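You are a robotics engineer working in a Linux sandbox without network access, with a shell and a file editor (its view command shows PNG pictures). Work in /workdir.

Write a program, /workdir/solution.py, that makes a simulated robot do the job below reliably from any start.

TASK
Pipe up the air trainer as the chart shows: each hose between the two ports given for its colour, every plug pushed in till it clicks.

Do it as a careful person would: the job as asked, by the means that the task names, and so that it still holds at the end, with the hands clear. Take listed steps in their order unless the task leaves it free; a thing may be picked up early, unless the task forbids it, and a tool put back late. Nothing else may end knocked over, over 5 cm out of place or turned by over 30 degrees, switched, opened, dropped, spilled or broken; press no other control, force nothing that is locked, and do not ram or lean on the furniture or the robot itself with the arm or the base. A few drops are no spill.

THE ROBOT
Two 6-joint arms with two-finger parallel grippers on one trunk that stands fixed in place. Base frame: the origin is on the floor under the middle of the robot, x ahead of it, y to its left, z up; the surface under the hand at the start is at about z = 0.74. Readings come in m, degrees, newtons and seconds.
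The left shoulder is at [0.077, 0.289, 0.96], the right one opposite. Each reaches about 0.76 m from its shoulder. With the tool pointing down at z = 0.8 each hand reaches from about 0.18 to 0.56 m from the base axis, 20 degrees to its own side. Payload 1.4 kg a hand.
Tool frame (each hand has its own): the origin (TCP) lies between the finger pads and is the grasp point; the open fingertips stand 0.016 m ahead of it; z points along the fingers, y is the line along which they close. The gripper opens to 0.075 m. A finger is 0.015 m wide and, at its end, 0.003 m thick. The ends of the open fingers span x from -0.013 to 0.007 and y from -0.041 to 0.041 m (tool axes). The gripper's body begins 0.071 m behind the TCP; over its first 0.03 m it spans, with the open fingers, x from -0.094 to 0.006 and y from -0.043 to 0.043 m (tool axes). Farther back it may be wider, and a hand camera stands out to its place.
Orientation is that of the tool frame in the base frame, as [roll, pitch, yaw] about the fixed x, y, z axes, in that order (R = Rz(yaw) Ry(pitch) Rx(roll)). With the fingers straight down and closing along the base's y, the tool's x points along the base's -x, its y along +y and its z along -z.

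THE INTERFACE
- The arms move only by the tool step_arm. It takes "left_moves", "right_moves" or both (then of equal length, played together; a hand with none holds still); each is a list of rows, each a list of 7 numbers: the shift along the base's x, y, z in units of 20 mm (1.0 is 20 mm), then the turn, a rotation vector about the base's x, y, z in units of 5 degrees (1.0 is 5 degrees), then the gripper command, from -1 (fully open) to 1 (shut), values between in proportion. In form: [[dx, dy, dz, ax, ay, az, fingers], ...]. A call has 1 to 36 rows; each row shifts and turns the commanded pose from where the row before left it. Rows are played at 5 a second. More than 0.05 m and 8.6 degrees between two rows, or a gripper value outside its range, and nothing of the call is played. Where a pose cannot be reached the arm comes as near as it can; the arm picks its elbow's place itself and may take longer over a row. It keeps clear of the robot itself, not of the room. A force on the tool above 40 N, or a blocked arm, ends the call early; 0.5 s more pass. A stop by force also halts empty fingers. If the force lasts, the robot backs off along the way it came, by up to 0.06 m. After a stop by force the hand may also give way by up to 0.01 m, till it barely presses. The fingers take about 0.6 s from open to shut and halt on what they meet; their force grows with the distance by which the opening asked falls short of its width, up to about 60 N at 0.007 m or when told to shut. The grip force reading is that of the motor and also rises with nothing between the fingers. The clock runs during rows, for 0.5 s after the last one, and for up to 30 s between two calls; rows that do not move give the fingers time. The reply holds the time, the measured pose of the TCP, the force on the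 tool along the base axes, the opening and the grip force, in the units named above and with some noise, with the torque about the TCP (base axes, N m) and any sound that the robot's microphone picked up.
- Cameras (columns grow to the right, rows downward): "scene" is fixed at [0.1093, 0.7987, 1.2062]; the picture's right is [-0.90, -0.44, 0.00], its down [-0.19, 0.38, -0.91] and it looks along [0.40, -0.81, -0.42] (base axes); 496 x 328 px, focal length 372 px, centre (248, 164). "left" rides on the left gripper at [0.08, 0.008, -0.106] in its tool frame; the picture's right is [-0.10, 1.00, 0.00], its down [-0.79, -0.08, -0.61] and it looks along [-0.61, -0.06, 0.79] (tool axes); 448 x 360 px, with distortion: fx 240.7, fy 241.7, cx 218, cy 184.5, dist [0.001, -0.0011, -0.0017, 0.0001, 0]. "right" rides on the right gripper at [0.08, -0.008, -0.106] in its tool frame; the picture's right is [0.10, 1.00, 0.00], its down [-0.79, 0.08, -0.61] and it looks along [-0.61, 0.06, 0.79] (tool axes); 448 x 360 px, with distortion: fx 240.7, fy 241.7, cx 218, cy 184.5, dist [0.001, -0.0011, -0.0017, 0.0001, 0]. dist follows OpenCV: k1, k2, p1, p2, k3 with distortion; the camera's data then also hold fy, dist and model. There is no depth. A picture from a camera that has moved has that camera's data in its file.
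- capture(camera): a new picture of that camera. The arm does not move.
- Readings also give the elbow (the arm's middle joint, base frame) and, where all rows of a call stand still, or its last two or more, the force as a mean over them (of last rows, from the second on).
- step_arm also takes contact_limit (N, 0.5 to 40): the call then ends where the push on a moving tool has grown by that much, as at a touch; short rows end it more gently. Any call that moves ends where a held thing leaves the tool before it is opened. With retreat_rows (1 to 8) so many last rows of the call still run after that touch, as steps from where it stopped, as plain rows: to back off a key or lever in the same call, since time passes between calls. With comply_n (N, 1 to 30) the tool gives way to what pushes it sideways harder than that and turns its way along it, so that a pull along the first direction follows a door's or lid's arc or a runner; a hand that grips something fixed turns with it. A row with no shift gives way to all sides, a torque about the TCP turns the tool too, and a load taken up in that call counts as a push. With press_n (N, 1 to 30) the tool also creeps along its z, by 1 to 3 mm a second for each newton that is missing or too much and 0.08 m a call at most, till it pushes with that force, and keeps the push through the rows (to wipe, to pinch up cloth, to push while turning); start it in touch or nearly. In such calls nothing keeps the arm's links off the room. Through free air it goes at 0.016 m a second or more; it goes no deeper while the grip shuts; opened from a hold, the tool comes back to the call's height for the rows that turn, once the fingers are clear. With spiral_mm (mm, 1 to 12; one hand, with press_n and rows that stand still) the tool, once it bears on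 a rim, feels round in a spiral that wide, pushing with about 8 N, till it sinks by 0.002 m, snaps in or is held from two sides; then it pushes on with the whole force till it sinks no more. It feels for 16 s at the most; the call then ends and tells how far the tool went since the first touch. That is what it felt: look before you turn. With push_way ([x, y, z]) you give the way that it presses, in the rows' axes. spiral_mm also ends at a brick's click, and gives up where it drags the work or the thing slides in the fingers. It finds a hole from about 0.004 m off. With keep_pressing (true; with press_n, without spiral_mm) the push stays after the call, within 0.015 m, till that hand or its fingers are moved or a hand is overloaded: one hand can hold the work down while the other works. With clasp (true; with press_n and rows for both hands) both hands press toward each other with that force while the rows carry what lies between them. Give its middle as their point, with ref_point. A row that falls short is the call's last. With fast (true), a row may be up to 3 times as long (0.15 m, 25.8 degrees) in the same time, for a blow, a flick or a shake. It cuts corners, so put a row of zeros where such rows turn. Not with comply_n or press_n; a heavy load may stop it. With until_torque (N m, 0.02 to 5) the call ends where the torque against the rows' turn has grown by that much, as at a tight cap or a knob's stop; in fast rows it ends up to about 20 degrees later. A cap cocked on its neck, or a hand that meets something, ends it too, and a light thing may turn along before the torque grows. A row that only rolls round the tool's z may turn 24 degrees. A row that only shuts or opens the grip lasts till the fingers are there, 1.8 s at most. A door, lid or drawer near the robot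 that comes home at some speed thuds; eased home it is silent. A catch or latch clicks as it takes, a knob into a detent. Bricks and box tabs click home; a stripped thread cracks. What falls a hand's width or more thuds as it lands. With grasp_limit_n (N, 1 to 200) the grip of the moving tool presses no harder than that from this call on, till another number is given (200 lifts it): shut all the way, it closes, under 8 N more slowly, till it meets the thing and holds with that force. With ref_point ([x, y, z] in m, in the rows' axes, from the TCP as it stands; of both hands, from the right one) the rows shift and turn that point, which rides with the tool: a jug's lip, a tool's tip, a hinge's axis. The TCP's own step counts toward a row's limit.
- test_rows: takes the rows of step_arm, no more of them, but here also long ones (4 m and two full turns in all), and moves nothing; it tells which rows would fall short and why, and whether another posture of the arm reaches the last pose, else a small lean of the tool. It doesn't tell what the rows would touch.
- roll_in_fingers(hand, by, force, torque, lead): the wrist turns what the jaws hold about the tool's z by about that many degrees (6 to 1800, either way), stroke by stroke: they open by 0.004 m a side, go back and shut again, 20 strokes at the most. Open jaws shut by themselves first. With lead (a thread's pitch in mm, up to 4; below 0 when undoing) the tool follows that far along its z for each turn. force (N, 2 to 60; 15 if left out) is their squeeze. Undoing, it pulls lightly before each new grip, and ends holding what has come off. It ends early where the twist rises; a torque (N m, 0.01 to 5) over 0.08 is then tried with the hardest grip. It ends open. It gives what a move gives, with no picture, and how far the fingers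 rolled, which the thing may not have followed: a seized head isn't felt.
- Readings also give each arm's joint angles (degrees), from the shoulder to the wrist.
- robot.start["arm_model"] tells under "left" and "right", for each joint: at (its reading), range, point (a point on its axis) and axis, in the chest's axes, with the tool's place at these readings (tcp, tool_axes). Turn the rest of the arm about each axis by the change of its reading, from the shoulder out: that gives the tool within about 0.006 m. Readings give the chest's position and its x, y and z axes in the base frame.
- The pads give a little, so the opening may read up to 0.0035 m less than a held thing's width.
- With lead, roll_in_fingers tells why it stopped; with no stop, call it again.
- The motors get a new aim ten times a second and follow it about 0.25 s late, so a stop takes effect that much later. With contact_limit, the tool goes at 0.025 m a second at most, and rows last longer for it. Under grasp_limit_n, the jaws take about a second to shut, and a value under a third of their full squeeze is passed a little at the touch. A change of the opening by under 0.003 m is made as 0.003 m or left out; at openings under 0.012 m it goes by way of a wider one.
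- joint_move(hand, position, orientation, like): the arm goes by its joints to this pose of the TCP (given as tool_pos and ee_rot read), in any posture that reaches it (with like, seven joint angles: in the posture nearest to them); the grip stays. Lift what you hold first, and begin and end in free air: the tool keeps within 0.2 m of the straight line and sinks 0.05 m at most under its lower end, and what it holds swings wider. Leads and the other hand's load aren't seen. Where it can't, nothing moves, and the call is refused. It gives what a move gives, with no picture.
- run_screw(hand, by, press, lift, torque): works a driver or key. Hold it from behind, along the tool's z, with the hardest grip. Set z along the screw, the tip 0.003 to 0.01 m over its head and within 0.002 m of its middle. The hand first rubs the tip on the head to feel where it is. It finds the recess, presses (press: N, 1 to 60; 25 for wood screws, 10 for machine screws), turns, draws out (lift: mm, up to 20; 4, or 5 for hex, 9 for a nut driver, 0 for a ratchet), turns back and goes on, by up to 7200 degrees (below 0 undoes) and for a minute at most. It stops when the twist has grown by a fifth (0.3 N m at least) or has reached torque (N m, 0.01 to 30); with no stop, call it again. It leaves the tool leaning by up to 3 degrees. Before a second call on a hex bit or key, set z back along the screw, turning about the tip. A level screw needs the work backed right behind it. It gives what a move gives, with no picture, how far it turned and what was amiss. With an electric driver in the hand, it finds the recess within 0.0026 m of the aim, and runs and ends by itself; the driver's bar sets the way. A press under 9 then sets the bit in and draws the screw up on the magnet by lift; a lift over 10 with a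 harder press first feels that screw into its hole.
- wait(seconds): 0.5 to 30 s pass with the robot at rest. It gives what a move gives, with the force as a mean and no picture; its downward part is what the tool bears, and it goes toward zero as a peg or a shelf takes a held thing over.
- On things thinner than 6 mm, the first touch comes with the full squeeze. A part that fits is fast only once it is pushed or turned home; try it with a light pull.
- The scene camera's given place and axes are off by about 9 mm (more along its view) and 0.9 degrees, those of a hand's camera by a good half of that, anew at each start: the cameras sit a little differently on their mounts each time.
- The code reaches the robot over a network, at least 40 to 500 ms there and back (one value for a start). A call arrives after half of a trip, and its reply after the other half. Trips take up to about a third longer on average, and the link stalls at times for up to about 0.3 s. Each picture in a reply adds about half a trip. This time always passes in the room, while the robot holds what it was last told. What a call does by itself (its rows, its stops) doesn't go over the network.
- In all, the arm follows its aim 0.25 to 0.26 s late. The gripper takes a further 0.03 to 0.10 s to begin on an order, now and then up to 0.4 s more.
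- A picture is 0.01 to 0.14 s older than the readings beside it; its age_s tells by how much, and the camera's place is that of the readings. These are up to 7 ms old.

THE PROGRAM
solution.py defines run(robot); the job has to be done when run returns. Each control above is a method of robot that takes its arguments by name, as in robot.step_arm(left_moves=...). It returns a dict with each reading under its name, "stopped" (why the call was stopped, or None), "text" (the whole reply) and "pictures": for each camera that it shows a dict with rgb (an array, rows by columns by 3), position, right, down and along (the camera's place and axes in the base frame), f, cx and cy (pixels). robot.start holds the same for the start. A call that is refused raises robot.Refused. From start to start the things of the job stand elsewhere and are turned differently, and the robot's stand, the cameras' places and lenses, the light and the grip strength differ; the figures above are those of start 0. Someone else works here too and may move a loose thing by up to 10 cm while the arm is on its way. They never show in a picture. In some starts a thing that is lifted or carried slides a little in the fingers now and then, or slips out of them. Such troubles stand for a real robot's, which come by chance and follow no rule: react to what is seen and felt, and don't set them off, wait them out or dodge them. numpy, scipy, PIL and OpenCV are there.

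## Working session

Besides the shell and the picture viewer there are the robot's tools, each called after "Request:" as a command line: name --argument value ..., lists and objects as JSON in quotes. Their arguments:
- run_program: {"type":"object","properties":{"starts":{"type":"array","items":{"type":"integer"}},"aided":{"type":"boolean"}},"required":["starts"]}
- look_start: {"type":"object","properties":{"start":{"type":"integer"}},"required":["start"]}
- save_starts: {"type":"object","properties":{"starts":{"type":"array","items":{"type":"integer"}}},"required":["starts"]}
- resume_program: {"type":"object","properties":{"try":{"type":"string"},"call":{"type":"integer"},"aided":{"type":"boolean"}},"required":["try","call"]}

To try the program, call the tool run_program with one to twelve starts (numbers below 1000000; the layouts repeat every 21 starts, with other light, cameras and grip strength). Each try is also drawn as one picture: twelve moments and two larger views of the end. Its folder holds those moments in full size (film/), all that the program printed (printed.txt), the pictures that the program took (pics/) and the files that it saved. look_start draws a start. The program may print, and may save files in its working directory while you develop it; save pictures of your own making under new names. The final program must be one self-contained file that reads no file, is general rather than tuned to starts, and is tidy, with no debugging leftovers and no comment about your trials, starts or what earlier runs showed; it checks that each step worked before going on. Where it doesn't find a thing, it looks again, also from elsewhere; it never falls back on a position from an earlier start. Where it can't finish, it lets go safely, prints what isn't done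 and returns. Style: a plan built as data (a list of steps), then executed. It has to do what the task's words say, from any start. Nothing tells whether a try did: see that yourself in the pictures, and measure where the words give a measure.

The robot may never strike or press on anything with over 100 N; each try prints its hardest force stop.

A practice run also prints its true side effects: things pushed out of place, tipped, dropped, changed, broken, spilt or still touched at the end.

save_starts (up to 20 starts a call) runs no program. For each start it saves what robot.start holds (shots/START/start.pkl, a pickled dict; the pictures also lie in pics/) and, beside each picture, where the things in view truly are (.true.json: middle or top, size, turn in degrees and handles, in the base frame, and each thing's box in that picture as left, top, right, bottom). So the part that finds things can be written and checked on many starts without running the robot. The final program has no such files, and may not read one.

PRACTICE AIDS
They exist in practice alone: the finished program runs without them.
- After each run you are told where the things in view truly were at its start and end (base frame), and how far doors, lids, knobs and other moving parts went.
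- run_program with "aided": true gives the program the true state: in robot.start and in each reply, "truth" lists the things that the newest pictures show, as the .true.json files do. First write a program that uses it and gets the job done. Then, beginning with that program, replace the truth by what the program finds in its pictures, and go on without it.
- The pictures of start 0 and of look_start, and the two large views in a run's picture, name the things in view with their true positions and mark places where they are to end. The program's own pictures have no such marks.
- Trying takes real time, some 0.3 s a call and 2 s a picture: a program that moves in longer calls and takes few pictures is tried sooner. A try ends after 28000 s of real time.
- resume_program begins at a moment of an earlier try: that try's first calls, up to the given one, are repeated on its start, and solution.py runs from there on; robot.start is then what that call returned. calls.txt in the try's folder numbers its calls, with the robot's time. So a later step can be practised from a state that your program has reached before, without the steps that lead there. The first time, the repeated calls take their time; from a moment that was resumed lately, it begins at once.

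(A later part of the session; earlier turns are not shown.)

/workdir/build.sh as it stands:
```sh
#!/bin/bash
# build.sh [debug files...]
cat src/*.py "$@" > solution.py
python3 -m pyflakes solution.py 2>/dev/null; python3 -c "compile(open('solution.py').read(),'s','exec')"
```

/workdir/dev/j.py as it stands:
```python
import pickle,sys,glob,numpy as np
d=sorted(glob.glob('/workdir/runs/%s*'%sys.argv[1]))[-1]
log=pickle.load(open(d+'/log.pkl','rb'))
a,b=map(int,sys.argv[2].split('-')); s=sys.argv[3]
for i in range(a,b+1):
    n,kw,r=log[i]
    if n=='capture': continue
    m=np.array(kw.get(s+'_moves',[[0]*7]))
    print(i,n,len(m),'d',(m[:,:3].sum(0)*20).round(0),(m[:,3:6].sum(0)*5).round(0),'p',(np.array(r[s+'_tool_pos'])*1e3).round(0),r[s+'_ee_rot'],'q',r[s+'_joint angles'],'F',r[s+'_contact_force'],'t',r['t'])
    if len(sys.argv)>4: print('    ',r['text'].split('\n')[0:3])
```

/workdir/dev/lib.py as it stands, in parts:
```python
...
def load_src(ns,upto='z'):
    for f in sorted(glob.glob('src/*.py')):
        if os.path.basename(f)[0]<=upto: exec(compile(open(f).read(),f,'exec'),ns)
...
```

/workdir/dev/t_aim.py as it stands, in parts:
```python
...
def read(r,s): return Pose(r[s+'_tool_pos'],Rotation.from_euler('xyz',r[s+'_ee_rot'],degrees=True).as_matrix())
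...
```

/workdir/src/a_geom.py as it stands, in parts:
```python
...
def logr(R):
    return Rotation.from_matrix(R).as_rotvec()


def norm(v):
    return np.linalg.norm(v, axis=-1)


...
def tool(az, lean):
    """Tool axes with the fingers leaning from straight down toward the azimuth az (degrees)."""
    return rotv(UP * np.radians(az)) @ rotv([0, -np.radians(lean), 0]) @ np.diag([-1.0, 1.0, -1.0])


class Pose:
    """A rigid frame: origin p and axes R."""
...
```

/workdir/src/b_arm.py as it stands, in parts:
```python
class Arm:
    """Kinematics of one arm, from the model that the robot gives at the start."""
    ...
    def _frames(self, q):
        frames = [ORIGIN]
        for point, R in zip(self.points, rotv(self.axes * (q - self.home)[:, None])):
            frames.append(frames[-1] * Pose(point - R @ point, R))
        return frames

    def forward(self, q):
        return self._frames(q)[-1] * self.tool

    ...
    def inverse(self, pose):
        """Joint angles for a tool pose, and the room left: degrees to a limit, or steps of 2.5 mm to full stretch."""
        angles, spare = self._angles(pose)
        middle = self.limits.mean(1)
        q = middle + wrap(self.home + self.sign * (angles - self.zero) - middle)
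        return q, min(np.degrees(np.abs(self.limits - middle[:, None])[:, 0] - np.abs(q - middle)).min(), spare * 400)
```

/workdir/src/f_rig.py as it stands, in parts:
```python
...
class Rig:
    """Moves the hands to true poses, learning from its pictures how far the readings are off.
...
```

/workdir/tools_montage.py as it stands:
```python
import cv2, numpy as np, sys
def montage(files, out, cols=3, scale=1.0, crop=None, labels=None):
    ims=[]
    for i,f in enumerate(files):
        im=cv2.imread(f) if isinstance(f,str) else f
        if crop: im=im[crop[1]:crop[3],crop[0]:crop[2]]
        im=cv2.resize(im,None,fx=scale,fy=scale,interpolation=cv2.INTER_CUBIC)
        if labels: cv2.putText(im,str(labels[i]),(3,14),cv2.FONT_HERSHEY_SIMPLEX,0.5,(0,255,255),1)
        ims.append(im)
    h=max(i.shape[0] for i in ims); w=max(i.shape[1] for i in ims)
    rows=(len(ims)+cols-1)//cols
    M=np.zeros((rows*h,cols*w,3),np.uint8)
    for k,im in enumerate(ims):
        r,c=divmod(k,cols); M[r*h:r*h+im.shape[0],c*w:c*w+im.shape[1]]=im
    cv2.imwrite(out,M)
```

```bash
cd /workdir; nproc; free -g; for s in 113 220 434 647 1075 326; do echo "== $s"; ls -la --time-style=full-iso runs/022_start$s | head -12; tail -3 runs/022_start$s/calls.txt | cut -c1-200; tail -5 runs/022_start$s/printed.txt; done; df -h /workdir /tmp
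```

```text
2
               total        used        free      shared  buff/cache   available
Mem:               3           0           3           0           0           3
Swap:              0           0           0
== 113
total 1556
drwxr-xr-x  4 agent agent    4096 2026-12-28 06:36:14.139796637 +0000 .
drwxr-xr-x 57 agent agent    4096 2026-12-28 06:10:19.275739808 +0000 ..
-rw-r--r--  1 agent agent    4899 1970-01-01 00:00:00.000000000 +0000 calls.txt
drwxr-xr-x  2 agent agent    4096 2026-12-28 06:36:13.955796630 +0000 film
-rw-r--r--  1 agent agent 1494325 1970-01-01 00:00:00.000000000 +0000 film.png
drwxr-xr-x  2 agent agent    4096 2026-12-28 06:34:44.548326871 +0000 pics
-rw-r--r--  1 agent agent       0 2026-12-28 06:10:14.620125396 +0000 printed.txt
-rw-r--r--  1 agent agent   72581 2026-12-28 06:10:14.219486800 +0000 solution.py
250 390.3 s capture
251 394.6 s step_arm
252 394.7 s capture
== 220
total 1512
drwxr-xr-x  4 agent agent    4096 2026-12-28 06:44:26.355814627 +0000 .
drwxr-xr-x 57 agent agent    4096 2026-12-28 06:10:19.275739808 +0000 ..
-rw-r--r--  1 agent agent    8268 1970-01-01 00:00:00.000000000 +0000 calls.txt
drwxr-xr-x  2 agent agent    4096 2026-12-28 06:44:26.195814621 +0000 film
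-rw-r--r--  1 agent agent 1430084 1970-01-01 00:00:00.000000000 +0000 film.png
drwxr-xr-x  2 agent agent   12288 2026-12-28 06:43:24.451812364 +0000 pics
-rw-r--r--  1 agent agent     108 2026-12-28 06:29:52.731782697 +0000 printed.txt
-rw-r--r--  1 agent agent   72581 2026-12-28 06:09:46.955458905 +0000 solution.py
414 599.3 s step_arm
415 600.3 s step_arm
416 600.4 s capture
the red plug does not lie as expected
an arm was stopped on its way
the red plug did not go into button OUT
== 434
total 1536
drwxr-xr-x  4 agent agent    4096 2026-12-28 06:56:34.347841235 +0000 .
drwxr-xr-x 57 agent agent    4096 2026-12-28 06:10:19.275739808 +0000 ..
-rw-r--r--  1 agent agent   10509 1970-01-01 00:00:00.000000000 +0000 calls.txt
drwxr-xr-x  2 agent agent    4096 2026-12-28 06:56:34.287841232 +0000 film
-rw-r--r--  1 agent agent 1458933 1970-01-01 00:00:00.000000000 +0000 film.png
drwxr-xr-x  2 agent agent   12288 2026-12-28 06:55:41.033390999 +0000 pics
-rw-r--r--  1 agent agent       0 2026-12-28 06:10:17.518815933 +0000 printed.txt
-rw-r--r--  1 agent agent   72581 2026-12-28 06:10:17.133084236 +0000 solution.py
526 754.4 s step_arm
527 756.4 s step_arm
528 756.5 s capture
== 647
total 1588
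drwxr-xr-x  4 agent agent    4096 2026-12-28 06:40:37.787806273 +0000 .
drwxr-xr-x 57 agent agent    4096 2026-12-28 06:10:19.275739808 +0000 ..
-rw-r--r--  1 agent agent    5949 1970-01-01 00:00:00.000000000 +0000 calls.txt
drwxr-xr-x  2 agent agent    4096 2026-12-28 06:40:37.723806271 +0000 film
-rw-r--r--  1 agent agent 1518862 1970-01-01 00:00:00.000000000 +0000 film.png
drwxr-xr-x  2 agent agent   12288 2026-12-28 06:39:55.771291101 +0000 pics
-rw-r--r--  1 agent agent       0 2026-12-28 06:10:19.648247256 +0000 printed.txt
-rw-r--r--  1 agent agent   72581 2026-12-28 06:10:19.285235578 +0000 solution.py
300 495.3 s capture
301 498.0 s step_arm
302 498.3 s capture
== 1075
total 1480
drwxr-xr-x  4 agent agent    4096 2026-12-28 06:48:15.939823018 +0000 .
drwxr-xr-x 57 agent agent    4096 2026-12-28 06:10:19.275739808 +0000 ..
-rw-r--r--  1 agent agent    8216 1970-01-01 00:00:00.000000000 +0000 calls.txt
drwxr-xr-x  2 agent agent    4096 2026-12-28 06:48:15.887823016 +0000 film
-rw-r--r--  1 agent agent 1404501 1970-01-01 00:00:00.000000000 +0000 film.png
drwxr-xr-x  2 agent agent   12288 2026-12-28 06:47:15.227189607 +0000 pics
-rw-r--r--  1 agent agent       0 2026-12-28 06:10:15.673157753 +0000 printed.txt
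-rw-r--r--  1 agent agent   72581 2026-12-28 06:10:15.230920739 +0000 solution.py
411 642.2 s capture
412 647.1 s step_arm
413 647.3 s capture
== 326
total 84956
drwxr-xr-x  4 agent agent     4096 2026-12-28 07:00:22.015849556 +0000 .
drwxr-xr-x 57 agent agent     4096 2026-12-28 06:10:19.275739808 +0000 ..
-rw-r--r--  1 agent agent    11152 1970-01-01 00:00:00.000000000 +0000 calls.txt
drwxr-xr-x  2 agent agent     4096 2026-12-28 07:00:21.911849552 +0000 film
-rw-r--r--  1 agent agent  1372175 1970-01-01 00:00:00.000000000 +0000 film.png
-rw-r--r--  1 agent agent  3600569 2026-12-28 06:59:53.559848516 +0000 log.pkl
drwxr-xr-x  2 agent agent    12288 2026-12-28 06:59:07.012666802 +0000 pics
-rw-r--r--  1 agent agent       19 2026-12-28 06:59:53.559848516 +0000 printed.txt
-rw-r--r--  1 agent agent    72581 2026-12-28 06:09:25.158598554 +0000 solution.py
-rw-r--r--  1 agent agent    47944 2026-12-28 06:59:53.493713371 +0000 trace.txt
-rw-r--r--  1 agent agent 81849192 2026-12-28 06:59:53.543848515 +0000 views.pkl
556 866.6 s step_arm
557 868.3 s step_arm
558 870.8 s step_arm
558 871s real 3028
Filesystem      Size  Used Avail Use% Mounted on
/dev/vda        252G  5.1G   77G   7% /
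/dev/vda        252G  5.1G   77G   7% /
```

```bash
cd /workdir && awk '$1>=155 && $1<=195' runs/022_start541/trace.txt | cut -c1-200 | head -50; python3 dev/j.py 022_start541 156-165 left | cut -c1-200; echo; awk '$1>=459 && $1<=472' runs/022_start541/trace.txt | cut -c1-200
```

```text
155 233s < press_home  = None  <580 70 812 t0> <475 45 812 t1>
155 233s > fetch blue
155 233s > pick_up blue
158 239s   sight left 0.99 144 ok [-2.2, 3.0, -3.7] [ 0.1 -1.  -0.1] left [-4.1, -2.8, 2.1] [-0.9  0.6 -0.1]
162 245s      touch_down [362.4, 345.0, 763.1] F [7.2, 1.2, 1.0] <320 383 747 t90> <352 337 747 t90>
163 246s      touch_down [362.5, 345.0, 763.2] F [6.7, 2.3, 1.6] <320 383 747 t90> <352 337 747 t90>
164 248s      touch_down [362.5, 345.2, 763.1] F [6.3, 1.4, -0.2] <320 383 747 t90> <352 337 747 t90>
164 248s X pick_up the fingers met something above the table  <320 383 747 t90> <352 337 747 t90>
164 248s X fetch the fingers met something above the table  <320 383 747 t90> <352 337 747 t90>
164 248s > fetch blue
164 248s > pick_up blue
171 257s      touch_down [331.2, 390.8, 763.2] F [7.1, 2.5, 0.6] <320 383 747 t90> <352 337 747 t90>
172 258s      touch_down [331.4, 390.7, 763.1] F [-4.8, -2.9, 2.7] <320 383 747 t90> <352 337 747 t90>
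173 260s      touch_down [332.0, 390.6, 763.0] F [-0.9, 0.8, 2.0] <320 383 747 t90> <352 337 747 t90>
173 260s X pick_up the fingers met something above the table  <320 383 747 t90> <352 337 747 t90>
173 260s X fetch the fingers met something above the table  <320 383 747 t90> <352 337 747 t90>
173 260s > fetch blue
173 260s > pick_up blue
179 268s      touch_down [332.3, 392.1, 763.4] F [5.8, 2.4, 1.0] <320 383 747 t90> <352 337 747 t90>
180 269s      touch_down [332.2, 392.1, 763.3] F [6.6, 2.6, 0.1] <320 383 747 t90> <352 337 747 t90>
181 271s      touch_down [332.3, 392.1, 763.4] F [5.6, 4.0, -1.3] <320 383 747 t90> <352 337 747 t90>
181 271s X pick_up the fingers met something above the table  <320 383 747 t90> <352 337 747 t90>
181 271s X fetch the fingers met something above the table  <320 383 747 t90> <352 337 747 t90>
181 271s > fetch blue
181 271s > pick_up blue
186 278s      touch_down [332.9, 394.1, 763.2] F [-0.8, -0.7, 2.2] <320 383 747 t90> <352 337 747 t90>
187 279s      touch_down [332.9, 394.3, 763.3] F [5.6, 3.2, 1.6] <320 383 747 t90> <352 337 747 t90>
188 281s      touch_down [332.7, 394.6, 763.3] F [7.0, 1.4, 0.8] <320 383 747 t90> <352 337 747 t90>
188 281s X pick_up the fingers met something above the table  <320 383 747 t90> <352 337 747 t90>
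188 281s X fetch the fingers met something above the table  <320 383 747 t90> <352 337 747 t90>
188 281s > fetch blue
188 281s > pick_up blue
193 288s      touch_down [332.4, 393.4, 763.3] F [4.5, 2.3, 0.4] <320 383 747 t90> <352 337 747 t90>
194 290s      touch_down [332.3, 393.5, 763.3] F [6.6, 2.9, -0.5] <320 383 747 t90> <352 337 747 t90>
195 291s      touch_down [332.3, 393.6, 763.3] F [6.7, 3.0, 1.7] <320 383 747 t90> <352 337 747 t90>
195 291s X pick_up the fingers met something above the table  <320 383 747 t90> <352 337 747 t90>
195 291s X fetch the fingers met something above the table  <320 383 747 t90> <352 337 747 t90>
195 291s > fetch yellow
195 291s > pick_up yellow
156 step_arm 1 d [0 0 0] [0 0 0] p [ 294.  357. 1001.] [-177.6, 22.2, -165.9] q [-15.4, -17.5, 0.0, 114.9, 60.5, 87.1, -1.2] F [0.3, -1.0, 0.5] t 236.3
157 step_arm 10 d [  58.  -25. -203.] [-19.  37.  18.] p [354. 335. 800.] [-177.5, -18.6, -146.4] q [-14.3, 41.6, 0.0, 96.9, 58.4, 81.5, 18.5] F [-1.6, -0.7, 2.4] t 238.9
159 step_arm 4 d [  4.  11. -30.] [ 0. -1.  2.] p [358. 346. 770.] [-177.1, -17.8, -144.9] q [-16.0, 45.5, 0.0, 97.3, 53.2, 81.5, 18.4] F [-0.8, -0.9, 0.9] t 241.0
160 step_arm 2 d [ 1.  1. -0.] [0. 0. 0.] p [360. 346. 770.] [-177.1, -17.6, -144.9] q [-16.0, 45.7, 0.0, 97.0, 53.1, 81.6, 18.4] F [-5.5, -2.1, 2.8] t 242.0
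161 step_arm 2 d [-1.  1.  0.] [0. 0. 0.] p [359. 347. 770.] [-177.2, -17.7, -144.8] q [-16.1, 45.7, 0.0, 97.1, 53.1, 81.6, 18.4] F [-5.9, -1.8, 2.2] t 243.0
162 step_arm 6 d [  0.   0. -24.] [0. 0. 0.] p [356. 346. 756.] [-177.5, -18.6, -144.6] q [-16.1, 48.0, 0.0, 96.9, 51.8, 81.6, 18.4] F [7.2, 1.2, 1.0] t 245.1
163 step_arm 3 d [  0.   0. -10.] [0. 0. 0.] p [357. 346. 756.] [-177.5, -18.6, -144.6] q [-16.1, 48.0, 0.0, 96.9, 51.9, 81.6, 18.4] F [6.7, 2.3, 1.6] t 246.3
164 step_arm 3 d [  0.   0. -11.] [0. 0. 0.] p [357. 346. 756.] [-177.4, -18.6, -144.6] q [-16.2, 48.1, 0.0, 96.9, 51.9, 81.5, 18.4] F [6.3, 1.4, -0.2] t 247.5
165 step_arm 6 d [ -3.  -1. 198.] [ 6. -9.  1.] p [356. 348. 952.] [-177.1, -7.4, -144.6] q [-15.0, 20.6, 0.0, 88.3, 77.0, 84.7, 20.3] F [-0.1, -0.4, -2.1] t 249.4

459 694s < press_home  = None  <485 220 812 t1> <475 135 812 t0>
459 694s > fetch blue
459 694s > pick_up blue
465 703s      touch_down [330.4, 394.8, 760.9] F [5.7, 2.9, 0.2] <320 383 747 t90> <352 337 747 t90>
466 705s < close_on [left blue] = None L(321 389 746 t90 a70 g12.9) <319 385 747 t90> <352 337 747 t90>
468 717s < pick_up  = None L(327 448 1243 t97 a70 g12.9) <313 449 1245 t97> <348 384 875 t7>
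468 717s < fetch  = None L(327 448 1243 t97 a70 g12.9) <313 449 1245 t97> <348 384 875 t7>
468 717s > hand_over blue
469 724s > take_hanging right blue
471 728s   sight right 0.76 478 ok [-1.3, 1.8, -1.1] [ 0.3 -0.5 -0.1] left [-0.2, 0.5, -0.4] [0.  0.  0.1]
```

```bash
cd /workdir && awk '$1>=439 && $1<=458' runs/022_start753/trace.txt | cut -c1-200; python3 dev/j.py 022_start753 442-449 left | cut -c1-200; echo;  awk '$1>=151 && $1<=168' runs/022_start1287/trace.txt | cut -c1-200; python3 dev/j.py 022_start1287 152-167 left | cut -c1-200
```

```text
439 626s < press_home  = None  <580 -90 812 t0> <475 -85 812 t1>
439 626s > fetch green
439 626s > pick_up green
441 629s   sight left 0.96 179 ok [-0.1, 1.5, -0.9] [-1.   0.3 -0.9] left [-0.6, -0.4, -0.4] [-0.3  0.3  0.2]
441 629s X pick_up the green plug does not lie as expected  <422 300 747 t90> <432 251 747 t90>
441 629s X fetch the green plug does not lie as expected  <422 300 747 t90> <432 251 747 t90>
441 629s > fetch green
441 629s > pick_up green
444 634s   sight left 0.91 136 ok [-2.1, 0.1, -0.1] [-0.1  0.1  0.3] left [-1.5, -0.0, -0.8] [-0.1  0.5  0.1]
446 638s      touch_down [440.4, 300.7, 767.9] F [-5.7, 0.6, 0.7] <422 300 747 t90> <432 251 747 t90>
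447 638s      touch_down [438.3, 301.0, 767.3] F [4.6, 0.2, -1.2] <422 300 747 t90> <432 251 747 t90>
448 640s      touch_down [440.3, 300.5, 765.6] F [-2.7, -1.4, -0.1] <422 300 747 t90> <432 251 747 t90>
448 640s X pick_up the fingers met something above the table  <422 300 747 t90> <432 251 747 t90>
448 640s X fetch the fingers met something above the table  <422 300 747 t90> <432 251 747 t90>
448 640s > fetch green
448 640s > pick_up green
451 643s   sight left 0.87 142 ok [-0.3, -0.1, -0.1] [-0.1  0.1 -0. ] left [-1.2, -0.8, -0.5] [-0.2  0.4 -0.1]
455 649s      touch_down [437.7, 300.3, 765.4] F [-2.5, 0.2, -2.2] <422 300 747 t90> <432 251 747 t90>
456 650s      touch_down [435.0, 300.5, 760.0] F [8.8, 0.5, 0.6] <422 300 747 t90> <432 251 747 t90>
457 652s < close_on [left green] = None L(431 300 747 t89 a70 g12.9) <426 300 747 t89> <432 251 747 t90>
442 step_arm 5 d [ -4.   1. 155.] [ -5. -11.  -0.] p [453. 321. 956.] [177.5, 2.3, 158.8] q [-0.2, 34.5, 0.0, 64.7, 77.7, 91.4, -21.3] F [1.1, -1.0, -1.8] t 631.5
443 step_arm 9 d [ -23.  -19. -159.] [-2. 21. 32.] p [427. 300. 801.] [176.8, -18.9, -170.0] q [-0.9, 59.6, 0.0, 62.6, 76.9, 90.3, 8.6] F [-7.8, -1.6, 2.2] t 633.9
445 step_arm 4 d [  4.   2. -27.] [-1. -0.  1.] p [432. 301. 774.] [177.8, -18.9, -169.3] q [-1.5, 63.3, 0.0, 61.6, 74.0, 89.3, 8.7] F [-4.4, -0.4, 2.6] t 635.8
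446 step_arm 7 d [  0.   0. -24.] [0. 0. 0.] p [435. 302. 764.] [177.8, -18.6, -169.3] q [-1.5, 64.8, 0.0, 61.0, 72.9, 89.3, 8.7] F [-5.7, 0.6, 0.7] t 637.5
447 step_arm 4 d [  0.   0. -14.] [0. 0. 0.] p [433. 302. 764.] [177.8, -18.9, -169.2] q [-1.6, 64.7, 0.0, 61.5, 72.9, 89.3, 8.6] F [4.6, 0.2, -1.2] t 638.3
448 step_arm 4 d [  0.   0. -14.] [0. 0. 0.] p [435. 301. 762.] [177.9, -18.6, -169.3] q [-1.5, 65.0, 0.0, 61.2, 72.5, 89.2, 8.7] F [-2.7, -1.4, -0.1] t 639.5
449 step_arm 6 d [  1.   0. 197.] [  4. -19.  -0.] p [436. 299. 958.] [178.6, 1.0, -170.0] q [-0.2, 33.3, 0.0, 66.4, 79.6, 91.5, 9.7] F [9.9, 0.3, 1.9] t 641.5

151 245s < press_home  = None  <580 20 812 t0> <475 -5 812 t1>
151 245s > fetch blue
151 245s > pick_up blue
154 250s   sight left 0.97 148 ok [0.9, 0.9, -0.6] [-0.6 -0.4 -0.4] left [2.7, 1.0, 0.6] [ 0.1 -0.4  0.2]
156 255s      touch_down [510.4, 428.6, 759.4] F [-8.4, -1.4, 1.0] <521 479 747 t90> <503 426 747 t90>
157 256s      touch_down [510.2, 429.2, 759.3] F [-6.2, -2.7, 0.4] <521 479 747 t90> <503 426 747 t90>
158 257s      touch_down [511.2, 428.9, 759.8] F [-7.8, -3.2, 1.7] <521 479 747 t90> <503 426 747 t90>
158 257s X pick_up the fingers met something above the table  <521 479 747 t90> <503 426 747 t90>
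158 257s X fetch the fingers met something above the table  <521 479 747 t90> <503 426 747 t90>
158 257s > fetch blue
158 257s > pick_up blue
161 261s   sight left 0.95 162 ok [-0.0, -0.2, 0.2] [-0. -0.  0.] left [-0.2, -1.4, 1.5] [-0.2 -0.1 -0.2]
165 268s      touch_down [510.2, 428.8, 759.3] F [-9.1, -1.4, 1.7] <521 479 747 t90> <503 426 747 t90>
166 269s      touch_down [511.3, 428.6, 759.1] F [-3.0, -0.2, 1.1] <521 479 747 t90> <503 426 747 t90>
167 271s < close_on [left blue] = None L(506 429 745 t90 a100 g12.8) <521 479 747 t90> <502 424 747 t90>
152 step_arm 1 d [0 0 0] [0 0 0] p [301. 355. 995.] [179.1, 20.9, -168.8] q [-12.4, -15.1, 0.0, 114.2, 60.0, 90.4, -1.1] F [0.3, -0.6, 0.0] t 247.6
153 step_arm 10 d [ 211.   67. -199.] [  2.  10. -32.] p [509. 422. 800.] [179.4, 10.6, 159.6] q [-14.1, 50.7, 0.0, 72.2, 48.0, 84.5, -34.0] F [-2.7, -1.0, 1.2] t 250.3
155 step_arm 4 d [ -0.   3. -28.] [ 1. -0. -1.] p [509. 425. 772.] [178.5, 10.9, 158.5] q [-14.2, 52.9, 0.0, 74.9, 42.5, 84.9, -35.1] F [-8.4, -2.2, 1.4] t 252.6
156 step_arm 7 d [  0.   0. -24.] [0. 0. 0.] p [511. 425. 758.] [178.5, 10.9, 158.5] q [-14.3, 54.6, 0.0, 75.2, 40.5, 84.8, -35.2] F [-8.4, -1.4, 1.0] t 254.8
157 step_arm 3 d [  0.   0. -10.] [0. 0. 0.] p [510. 426. 758.] [178.5, 11.0, 158.6] q [-14.3, 54.5, 0.0, 75.3, 40.4, 84.8, -35.2] F [-6.2, -2.7, 0.4] t 256.1
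158 step_arm 3 d [  0.   0. -10.] [0. 0. 0.] p [511. 425. 758.] [178.4, 11.1, 158.5] q [-14.2, 54.5, 0.0, 75.2, 40.4, 84.9, -35.2] F [-7.8, -3.2, 1.7] t 257.4
159 step_arm 6 d [ -0.  -1. 198.] [-0.  0.  1.] p [513. 425. 952.] [178.2, 11.2, 158.5] q [-14.1, 48.6, 0.0, 41.0, 80.2, 85.0, -35.0] F [-0.4, -0.4, -2.9] t 259.3
160 step_arm 5 d [  -2.   -0. -158.] [ 0.  0. -0.] p [506. 423. 801.] [178.8, 10.1, 158.5] q [-14.0, 50.0, 0.0, 73.2, 47.8, 85.1, -35.1] F [-6.4, -1.4, 2.3] t 261.0
162 step_arm 4 d [  3.   2. -29.] [ 0. -1. -0.] p [512. 426. 771.] [178.3, 10.9, 158.5] q [-14.2, 53.5, 0.0, 74.0, 42.6, 85.1, -35.1] F [-2.7, 0.1, 3.3] t 263.4
163 step_arm 2 d [-3. -1.  1.] [-0.  0. -0.] p [506. 424. 768.] [178.7, 10.2, 158.5] q [-14.2, 53.3, 0.0, 75.3, 42.4, 85.1, -35.2] F [10.0, 2.2, -2.4] t 264.5
164 step_arm 2 d [3. 1. 5.] [ 0. -1. -0.] p [509. 425. 772.] [178.3, 10.8, 158.4] q [-14.2, 52.8, 0.0, 75.2, 42.2, 85.1, -35.2] F [7.1, 2.4, -2.8] t 265.6
165 step_arm 6 d [  0.   0. -24.] [0. 0. 0.] p [510. 425. 758.] [178.1, 11.2, 158.4] q [-14.2, 54.1, 0.0, 76.1, 39.6, 85.0, -35.2] F [-9.1, -1.4, 1.7] t 267.9
166 step_arm 3 d [  0.   0. -10.] [0. 0. 0.] p [511. 425. 758.] [178.1, 11.0, 158.3] q [-14.1, 54.4, 0.0, 75.5, 40.0, 85.1, -35.2] F [-3.0, -0.2, 1.1] t 269.1
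167 step_arm 3 d [0. 0. 0.] [0. 0. 0.] p [510. 424. 758.] [178.4, 11.1, 158.3] q [-14.1, 54.2, 0.0, 75.9, 39.9, 84.8, -35.2] F [1.7, -0.2, 1.9] t 270.7
```

```bash
cd /workdir && awk '($1>=194 && $1<=206) || ($1>=350 && $1<=362)' runs/022_start860/trace.txt | cut -c1-260 | grep -v sight; python3 dev/j.py 022_start860 200-206 left | cut -c1-200; python3 dev/j.py 022_start860 355-361 right | cut -c1-200; python3 - <<'EOF'
import pickle
L=pickle.load(open('/workdir/runs/022_start860/log.pkl','rb'))
for i in (204,359): print(L[i][2]['text'][:900]); print(L[i][1])
EOF
```

```text
198 328s < at_rest [left blue] =  R(359 -29 1191 t16 a54 g13.8) <356 -28 1191 t16> <342 -7 891 t22>
202 333s < at_rest [left blue] =  R(359 -29 1191 t16 a54 g13.8) <356 -28 1191 t16> <338 -9 891 t21>
202 333s   hose [328.6, -15.2, 1006.3] [14.0, 0.0, 0.0]
202 333s < side_grasp [left] = [P(353 -9 866 az-165 el21) P(334 -8 897 az-20 el71)] R(359 -29 1191 t16 a54 g13.8) <356 -28 1191 t16> <338 -9 891 t21>
204 337s    ! play ["left hand out of reach, approached as far as the arm can: row 4 (row 4: the arm would meet the robot's body; short by 0.007 m and 2.0 degrees)"] 
204 337s X take_hanging an arm was stopped on its way R(359 -29 1191 t16 a54 g13.8) <356 -28 1191 t16> <339 -8 891 t21>
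204 337s X hand_over an arm was stopped on its way R(359 -29 1191 t16 a54 g13.8) <356 -28 1191 t16> <339 -8 891 t21>
204 337s > hand_over blue
353 582s < at_rest [right yellow] =  L(370 30 1095 t17 a54 g14.1) <343 7 897 t19> <365 29 1096 t16>
357 587s < at_rest [right yellow] =  L(370 30 1095 t17 a54 g14.1) <343 8 897 t19> <365 29 1096 t16>
357 587s   hose [330.1, 9.2, 1013.8] [30.0, 10.0, 0.0]
357 587s < side_grasp [right] = [P(353 6 873 az172 el19) P(334 4 905 az21 el70)] L(370 30 1095 t17 a54 g14.1) <343 8 897 t19> <365 29 1096 t16>
359 591s    ! play ["right hand out of reach, approached as far as the arm can: row 4 (row 4: the arm would meet the robot's body; short by 0.009 m and 2.0 degrees)"] stopped in row 5 (right hand): the force on the tool passed its limit at 47 N (the readings a
359 591s X take_hanging an arm was stopped on its way L(370 30 1095 t17 a54 g14.1) <343 8 897 t19> <365 29 1096 t16>
359 591s X hand_over an arm was stopped on its way L(370 30 1095 t17 a54 g14.1) <343 8 897 t19> <365 29 1096 t16>
359 591s > hand_over yellow
361 597s > take_hanging right yellow
201 wait 1 d [0 0 0] [0 0 0] p [307.  22. 949.] [176.5, 55.7, 156.6] q [60.0, -6.3, 0.0, 132.0, 6.3, 122.7, 23.5] F [-0.2, 4.5, -1.1] t 333.1
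203 step_arm 4 d [ 5. 13.  2.] [-0.  1. -9.] p [312.  39. 948.] [176.5, 54.8, 149.5] q [54.7, -10.8, 0.0, 136.3, 3.2, 113.0, 14.9] F [1.4, -4.6, 1.1] t 335.2
204 step_arm 5 d [-11. -23. -68.] [  7. -19.   2.] p [303.  14. 885.] [145.4, 61.6, 122.4] q [66.4, 7.0, 0.0, 147.2, -32.2, 132.2, 5.6] F [1.2, 1.9, 3.9] t 336.7
205 step_arm 12 d [38. 51. 67.] [-11.  16. -32.] p [344.  65. 955.] [179.8, 56.8, 122.3] q [31.9, -11.6, 0.0, 136.8, 0.7, 68.8, -14.8] F [-4.9, 0.9, -3.1] t 339.9
206 step_arm 12 d [-40. 293.  50.] [14. 36. 72.] p [ 305.  356. 1004.] [178.6, 20.0, -166.6] q [-11.9, -13.2, 0.0, 110.8, 62.5, 91.9, 1.4] F [-0.3, 0.5, -3.4] t 343.0
356 wait 1 d [0 0 0] [0 0 0] p [301. -19. 954.] [-177.4, 57.7, -157.7] q [61.9, -7.6, 0.0, 133.0, 5.3, 125.0, 24.6] F [-1.1, -5.3, -1.7] t 587.1
358 step_arm 4 d [  7. -14.   1.] [0. 0. 7.] p [308. -37. 953.] [-177.1, 56.7, -151.5] q [56.4, -11.9, 0.0, 137.2, 2.2, 115.9, 16.6] F [1.7, 4.2, 1.5] t 589.1
359 step_arm 5 d [-12.  17. -61.] [ -4. -16.  -2.] p [290. -15. 897.] [-152.5, 61.6, -126.3] q [66.8, 0.7, 0.0, 148.0, -25.8, 128.8, 8.0] F [-5.6, -2.8, 6.5] t 590.9
360 step_arm 12 d [  10. -345.  106.] [  4.  41. -52.] p [ 304. -363. 1001.] [-177.8, 19.6, 165.3] q [-13.0, -12.7, 0.0, 110.8, 62.4, 92.8, 1.6] F [-3.8, 0.1, -3.5] t 594.1
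361 step_arm 1 d [0 0 0] [0 0 0] p [ 302. -362. 1001.] [-178.0, 19.3, 165.4] q [-13.0, -12.7, 0.0, 110.8, 62.7, 92.6, 1.5] F [-0.5, 0.5, -0.8] t 597.4
t: 336.7
left_tool_pos: [0.3032, 0.0139, 0.8848]
left_ee_rot: [145.4, 61.6, 122.4]
left_contact_force: [1.2, 1.9, 3.9]
left_wrist_torque: [0.16, 0.15, -0.13]
left_opening: 0.0744
left_grip_force: 0.0
left_joint angles: [66.4, 7.0, 0.0, 147.2, -32.2, 132.2, 5.6]
left_elbow: [0.0809, 0.2521, 1.2219]
left hand out of reach, approached as far as the arm can: row 4 (row 4: the arm would meet the robot's body; short by 0.007 m and 2.0 degrees)
right_tool_pos: [0.3605, -0.0337, 1.2008]
right_ee_rot: [-178.2, 69.5, -115.0]
right_contact_force: [-1.0, -0.5, -1.8]
right_wrist_torque: [0.02, -0.03, -0.06]
right_opening: 0.0138
right_grip_force: 55.2
right_joint angles: [30.9, -8.6, 0.0, 86.7, 35.7, 60.2, -13.1]
right_elbow: [0.043, -0.3101, 1.2209]
left joints allow a turn about the tool's z of: [120.0, 0.0]
chest position: [0.0001, 0.0001, 0.9602]
chest axes: [[1.0, 0.0, 0.0], [0.0, 1.0, 0.0], [0.
{'left_moves': [[0.16431020367137505, -0.5613263201707186, -0.9071472534756264, 0.37136419012553085, -0.9205927331868479, 0.012486414391413753, -1.0], [-0.037411460933456375, -0.41086858744659727, -0.8854894956142112, 0.34724196225890247, -0.9278095413278729, 0.05990023725166934, -1.0], [-0.23651430393965, -0.21690048601020195, -0.8441232436841528, 0.3207534474159315, -0.9318839702338396, 0.11495346960855912, -1.0], [-0.4269798897698962, 0.024998223081240667, -0.777645638214508, 0.29138641334728316, -0.9308039755109461, 0.17921724781958312, -1.0], [0.0, 0.0, 0.0, 0.0, 0.0, 0.0, -1.0]]}
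t: 590.9
left_tool_pos: [0.373, 0.0368, 1.0988]
left_ee_rot: [-177.4, 69.9, 104.0]
left_contact_force: [0.0, -0.1, -0.6]
left_wrist_torque: [-0.03, -0.03, -0.04]
left_opening: 0.0141
left_grip_force: 54.8
left_joint angles: [23.6, -4.7, 0.0, 105.3, 22.2, 39.6, -25.4]
left_elbow: [0.0578, 0.3011, 1.223]
right_tool_pos: [0.2904, -0.0149, 0.8971]
right_ee_rot: [-152.5, 61.6, -126.3]
right_contact_force: [-5.6, -2.8, 6.5]
right_wrist_torque: [-0.56, 1.01, -0.33]
right_opening: 0.075
right_grip_force: 0.1
right_joint angles: [66.8, 0.7, 0.0, 148.0, -25.8, 128.8, 8.0]
right_elbow: [0.069, -0.2791, 1.2241]
right hand out of reach, approached as far as the arm can: row 4 (row 4: the arm would meet the robot's body; short by 0.009 m and 2.0 degrees)
right joints allow a turn about the tool's z of: [0.0, -130.0]
chest position: [0.0001, 0.0001, 0.9602]
chest axes: [[1.0, 0.0, 0.0], [0.0, 1.0, 0.0]
{'right_moves': [[0.08831922797266079, 0.4608106826340219, -0.8167005261094762, -0.23617232224309803, -0.8183925012528096, -0.020955945990172427, -1.0], [-0.07130624876108826, 0.3219067170478651, -0.7960657440625962, -0.21122689549663448, -0.821585753869725, -0.061035765927408336, -1.0], [-0.2288825957263596, 0.1460752269398652, -0.7559877521784275, -0.1850604121430201, -0.8228797925049613, -0.10774407224708518, -1.0], [-0.3790235089337568, -0.06761197806948727, -0.6937758001138272, -0.1559359773444405, -0.8196336726177507, -0.16154637267130986, -1.0], [0.0, 0.0, 0.0, 0.0, 0.0, 0.0, -1.0]]}
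```

```bash
cd /workdir && cat > dev/body.py <<'EOF'
exec(open('/workdir/dev/lib.py').read()); load_src(globals())
rows=[]
for f in sorted(sum((glob.glob('runs/%s*/log.pkl'%a) for a in sys.argv[1:]),[])):
    L=pickle.load(open(f,'rb')); s=L[0][2]
    arms={h:Arm(s,h) for h in('left','right')}
    for i,(n,kw,r) in enumerate(L):
        if n!='step_arm': continue
        for h,a in arms.items():
            if h+'_moves' not in kw: continue
            q=np.radians(np.array(r[h+'_joint angles'])[[0,1,3,4,5,6]]); F=a._frames(q)
            P=[F[k](a.points[k]) for k in range(6)]; w=a.forward(q)(a.wrist)
            rows.append((norm(P[3][:2]),f.split('/')[1],i,h[0],P[3].round(3),w.round(3),round(norm(w[:2]),3),np.degrees(q).round(),'BODY' if "robot's body" in r['text'] else '', 'OTHER' if 'other arm' in r['text'] else '',(r['stopped'] or '')[30:90]))
rows.sort(key=lambda r:r[0])
for r in rows[:28]: print('%.3f'%r[0],*r[1:])
print([('%.3f'%r[0],r[1],r[2]) for r in rows if r[8]])
print(arms['left'].points.round(3), arms['left'].wrist, arms['left'].links)
EOF
python3 dev/body.py 019 020 021 022
```

```text
0.157 020_start5 201 l [0.155 0.024 1.092] [ 0.169 -0.016  1.031] 0.17 [ 71.  12. 122.  11. 147.  34.]   
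0.159 020_start5 200 l [0.147 0.061 1.142] [0.165 0.012 1.089] 0.165 [ 70.  -1. 124.  12. 141.  38.]   
0.176 022_start1181 456 l [0.147 0.096 1.143] [0.169 0.044 1.097] 0.175 [ 67.  -8. 130.   8. 130.  26.]   
0.177 020_start6 263 l [0.176 0.016 1.087] [ 0.19  -0.018  1.023] 0.191 [ 68.  15. 119.  16. 142.  34.]   
0.177 022_start1181 300 l [0.149 0.096 1.144] [0.171 0.044 1.097] 0.177 [ 66.  -8. 130.   8. 130.  26.]   
0.177 022_start1181 189 l [0.148 0.096 1.142] [0.171 0.044 1.095] 0.177 [ 66.  -8. 130.   7. 130.  26.]   
0.178 020_start7 282 l [0.166 0.062 1.094] [0.185 0.02  1.036] 0.186 [ 66.   5. 129.   7. 132.  24.]   
0.178 020_start5 196 l [0.149 0.097 1.13 ] [0.173 0.042 1.087] 0.178 [ 66.  -7. 132.   1. 131.  23.]   
0.179 020_start5 319 l [0.151 0.097 1.133] [0.175 0.042 1.09 ] 0.18 [ 66.  -7. 132.   1. 131.  22.]   
0.179 022_start860 204 l [0.145 0.105 1.028] [0.17  0.048 0.989] 0.177 [ 66.   7. 147. -32. 132.   6.] BODY  
0.179 020_start6 262 l [0.164 0.072 1.141] [0.185 0.027 1.086] 0.187 [ 65.  -2. 124.  15. 133.  37.]   
0.180 020_start5 31 l [0.15  0.099 1.137] [0.174 0.046 1.091] 0.18 [ 66.  -8. 131.   5. 130.  25.]   
0.180 020_start6 116 l [0.159 0.085 1.049] [0.182 0.033 1.003] 0.185 [ 65.   7. 140. -18. 142.  22.]   
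0.180 020_start5 642 l [0.151 0.099 1.128] [0.176 0.044 1.086] 0.181 [ 66.  -7. 133.  -0. 130.  22.]   
0.180 020_start4 336 r [ 0.161 -0.082  1.072] [ 0.181 -0.039  1.016] 0.185 [ 65.   4. 137.  -1. 129.  28.]   
0.180 022_start860 359 r [ 0.14  -0.114  1.046] [ 0.164 -0.057  1.006] 0.174 [ 67.   1. 148. -26. 129.   8.] BODY   the force on the tool passed its limit at 47 N (the reading
0.181 020_start5 456 l [0.15  0.1   1.133] [0.175 0.045 1.091] 0.181 [ 66.  -8. 132.   1. 130.  23.]   
0.181 022_start1181 33 l [0.15  0.101 1.134] [0.174 0.047 1.089] 0.18 [ 66.  -8. 132.   4. 129.  25.]   
0.182 022_start753 210 l [0.15  0.102 1.081] [0.174 0.05  1.034] 0.181 [ 66.  -2. 141. -10. 123.   2.]   
0.183 020_start5 494 r [ 0.17  -0.069  1.044] [ 0.193 -0.019  0.995] 0.194 [ 65.  12. 136. -16. 145.  12.]   
0.183 020_start6 115 l [0.164 0.082 1.14 ] [0.186 0.035 1.087] 0.19 [ 64.  -4. 127.  13. 131.  34.]   
0.185 022_start1287 377 r [ 0.146 -0.114  1.123] [ 0.171 -0.059  1.081] 0.181 [ 65. -10. 137.  -2. 128.  24.]   
0.185 020_start6 276 l [0.168 0.077 1.078] [0.191 0.031 1.025] 0.194 [ 64.   5. 134.  -4. 130.  20.]   
0.186 021_start12 31 l [0.151 0.108 1.136] [0.176 0.056 1.09 ] 0.184 [ 65. -10. 133.   5. 126.  32.]   
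0.187 021_start12 459 l [0.152 0.109 1.136] [0.177 0.056 1.09 ] 0.186 [ 64. -10. 133.   5. 126.  32.]   
0.187 021_start12 312 l [0.153 0.107 1.135] [0.178 0.055 1.089] 0.187 [ 64.  -9. 133.   4. 125.  31.]   
0.187 022_start541 224 l [0.152 0.109 1.135] [0.176 0.058 1.087] 0.186 [ 64. -10. 134.   6. 123.  29.]   
0.187 021_start12 212 l [0.152 0.109 1.135] [0.178 0.056 1.09 ] 0.186 [ 64. -10. 133.   4. 126.  31.]   
[('0.179', '022_start860', 204), ('0.180', '022_start860', 359)]
[[0.06  0.3   0.919]
 [0.075 0.288 0.96 ]
 [0.099 0.269 1.222]
 [0.293 0.113 1.264]
 [0.324 0.088 1.191]
 [0.293 0.112 1.155]] [-4.39690810e-02 -2.78871075e-05 -1.66342708e-01] [0.26398715 0.25221441 0.07397806]
```

```bash
cd /workdir && cat > dev/probe_body.py <<'EOF'

import pickle,re
def run(robot):
    rig=Rig(robot); h=rig.hands[0]; out=[]
    for az in (0,15,30,45):
        for lean in (20,45,57,70,85):
            for y in (-0.03,0.03,0.1,0.2):
                for z in (0.80,0.86,0.9,0.94,1.0):
                    a=Pose([0.42,y,z],tool(-az,lean))
                    if h.arm.inverse(a)[1]<2: continue
                    way=[h.aim]+rig.rows({h:[h.arm.inverse(a)[0]]},1.0)[h]
                    n=len(way)-1
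                    if n>22: continue
                    way+=[a+np.array([-0.018*k,0,0]) for k in range(1,15)]
                    rows=[np.r_[(b.p-a_.p)/0.02,np.degrees(logr(b.R@a_.R.T))/5,-1].tolist() for a_,b in zip(way,way[1:])]
                    try: t=robot.test_rows(left_moves=rows)['text']
                    except robot.Refused as e: t='REF '+str(e)
                    out.append((az,lean,y,z,n,t))
    pickle.dump((robot.start['arm_model'],robot.start['chest position'],out),open('probe.pkl','wb'))
    print(len(out)); print(out[5][-1]); print(out[100][-1])
EOF
./build.sh dev/probe_body.py
```

```text
(no output)
```

Request:
run_program --starts '[0]' --aided true

```text
start 0: the program ran to its end; ended at 80 s after 368 calls; force stops 0; side effects: none; picture: runs/023_start0/film.png
truly, at the start (base frame, m): blue hose middle [0.475, 0.349, 0.743]; blue hose plug middle [0.367, 0.392, 0.747], turned -98.0 degrees; blue hose plug middle [0.359, 0.337, 0.747], turned -98.0 degrees; green hose middle [0.51, 0.26, 0.743]; green hose plug middle [0.429, 0.292, 0.747], turned -97.0 degrees; green hose plug middle [0.422, 0.237, 0.747], turned -97.0 degrees; red hose middle [0.536, -0.309, 0.743]; red hose plug middle [0.447, -0.287, 0.747], turned -86.0 degrees; red hose plug middle [0.45, -0.342, 0.747], turned -86.0 degrees; yellow hose middle [0.502, -0.436, 0.743]; yellow hose plug middle [0.411, -0.42, 0.747], turned -82.0 degrees; yellow hose plug middle [0.418, -0.475, 0.747], turned -83.0 degrees; trainer push button middle [0.475, 0.04, 0.799], slid to -0.0 (shut 0.0, open 0.004)
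truly, at the end (base frame, m): blue hose middle [0.475, 0.349, 0.743]; blue hose plug middle [0.367, 0.392, 0.747], turned -98.0 degrees; blue hose plug middle [0.359, 0.337, 0.747], turned -98.0 degrees; green hose middle [0.51, 0.26, 0.743]; green hose plug middle [0.429, 0.292, 0.747], turned -97.0 degrees; green hose plug middle [0.422, 0.237, 0.747], turned -97.0 degrees; red hose middle [0.536, -0.309, 0.743]; red hose plug middle [0.447, -0.287, 0.747], turned -86.0 degrees; red hose plug middle [0.45, -0.342, 0.747], turned -86.0 degrees; yellow hose middle [0.502, -0.436, 0.743]; yellow hose plug middle [0.411, -0.42, 0.747], turned -82.0 degrees; yellow hose plug middle [0.418, -0.475, 0.747], turned -83.0 degrees; trainer push button middle [0.475, 0.04, 0.799], slid to -0.0 (shut 0.0, open 0.004)
truly, parts that move: trainer push button slides from 0 (shut) to 4 (open) mm: -0 at the start, -0 to -0 on the way, -0 at the end
368
every row is in reach
every row is in reach
```

```bash
cd /workdir && cat > tmp/pb.py <<'EOF'
exec(open('/workdir/dev/lib.py').read()); load_src(globals())
import re,collections
am,cp,out=pickle.load(open('runs/023_start0/probe.pkl','rb'))
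arm=Arm({'arm_model':am,'chest position':cp},'left')
print([o[-1][:400] for o in out if 'body' in o[-1]][:2])
print(collections.Counter(re.sub(r'[\d.]+','#',o[-1])[:110] for o in out).most_common(8))
EOF
python3 tmp/pb.py
```

```text
["left hand would fall short: row 19, 20 (row 19: the arm would meet the robot's body; short by 0.006 m and 0.0 degrees; no clear posture reaches the last pose from here)", "left hand would fall short: row 18, 19 (row 18: the arm would meet the robot's body; short by 0.006 m and 0.0 degrees; no clear posture reaches the last pose from here)"]
[('every row is in reach', 129), ("left hand would fall short: row #, #, #, #, #, #, #, # (row #: the arm would meet the robot's body; short by #", 30), ("left hand would fall short: row #, #, #, #, #, #, #, #, # (row #: the arm would meet the robot's body; short b", 26), ("left hand would fall short: row #, #, #, #, #, # (row #: the arm would meet the robot's body; short by # m and", 22), ("left hand would fall short: row #, #, #, # (row #: the arm would meet the robot's body; short by # m and # deg", 18), ("left hand would fall short: row #, # (row #: the arm would meet the robot's body; short by # m and # degrees; ", 17), ("left hand would fall short: row #, #, #, #, #, #, # (row #: the arm would meet the robot's body; short by # m ", 16), ("left hand would fall short: row # (row #: the arm would meet the robot's body; short by # m and # degrees; no ", 11)]
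```

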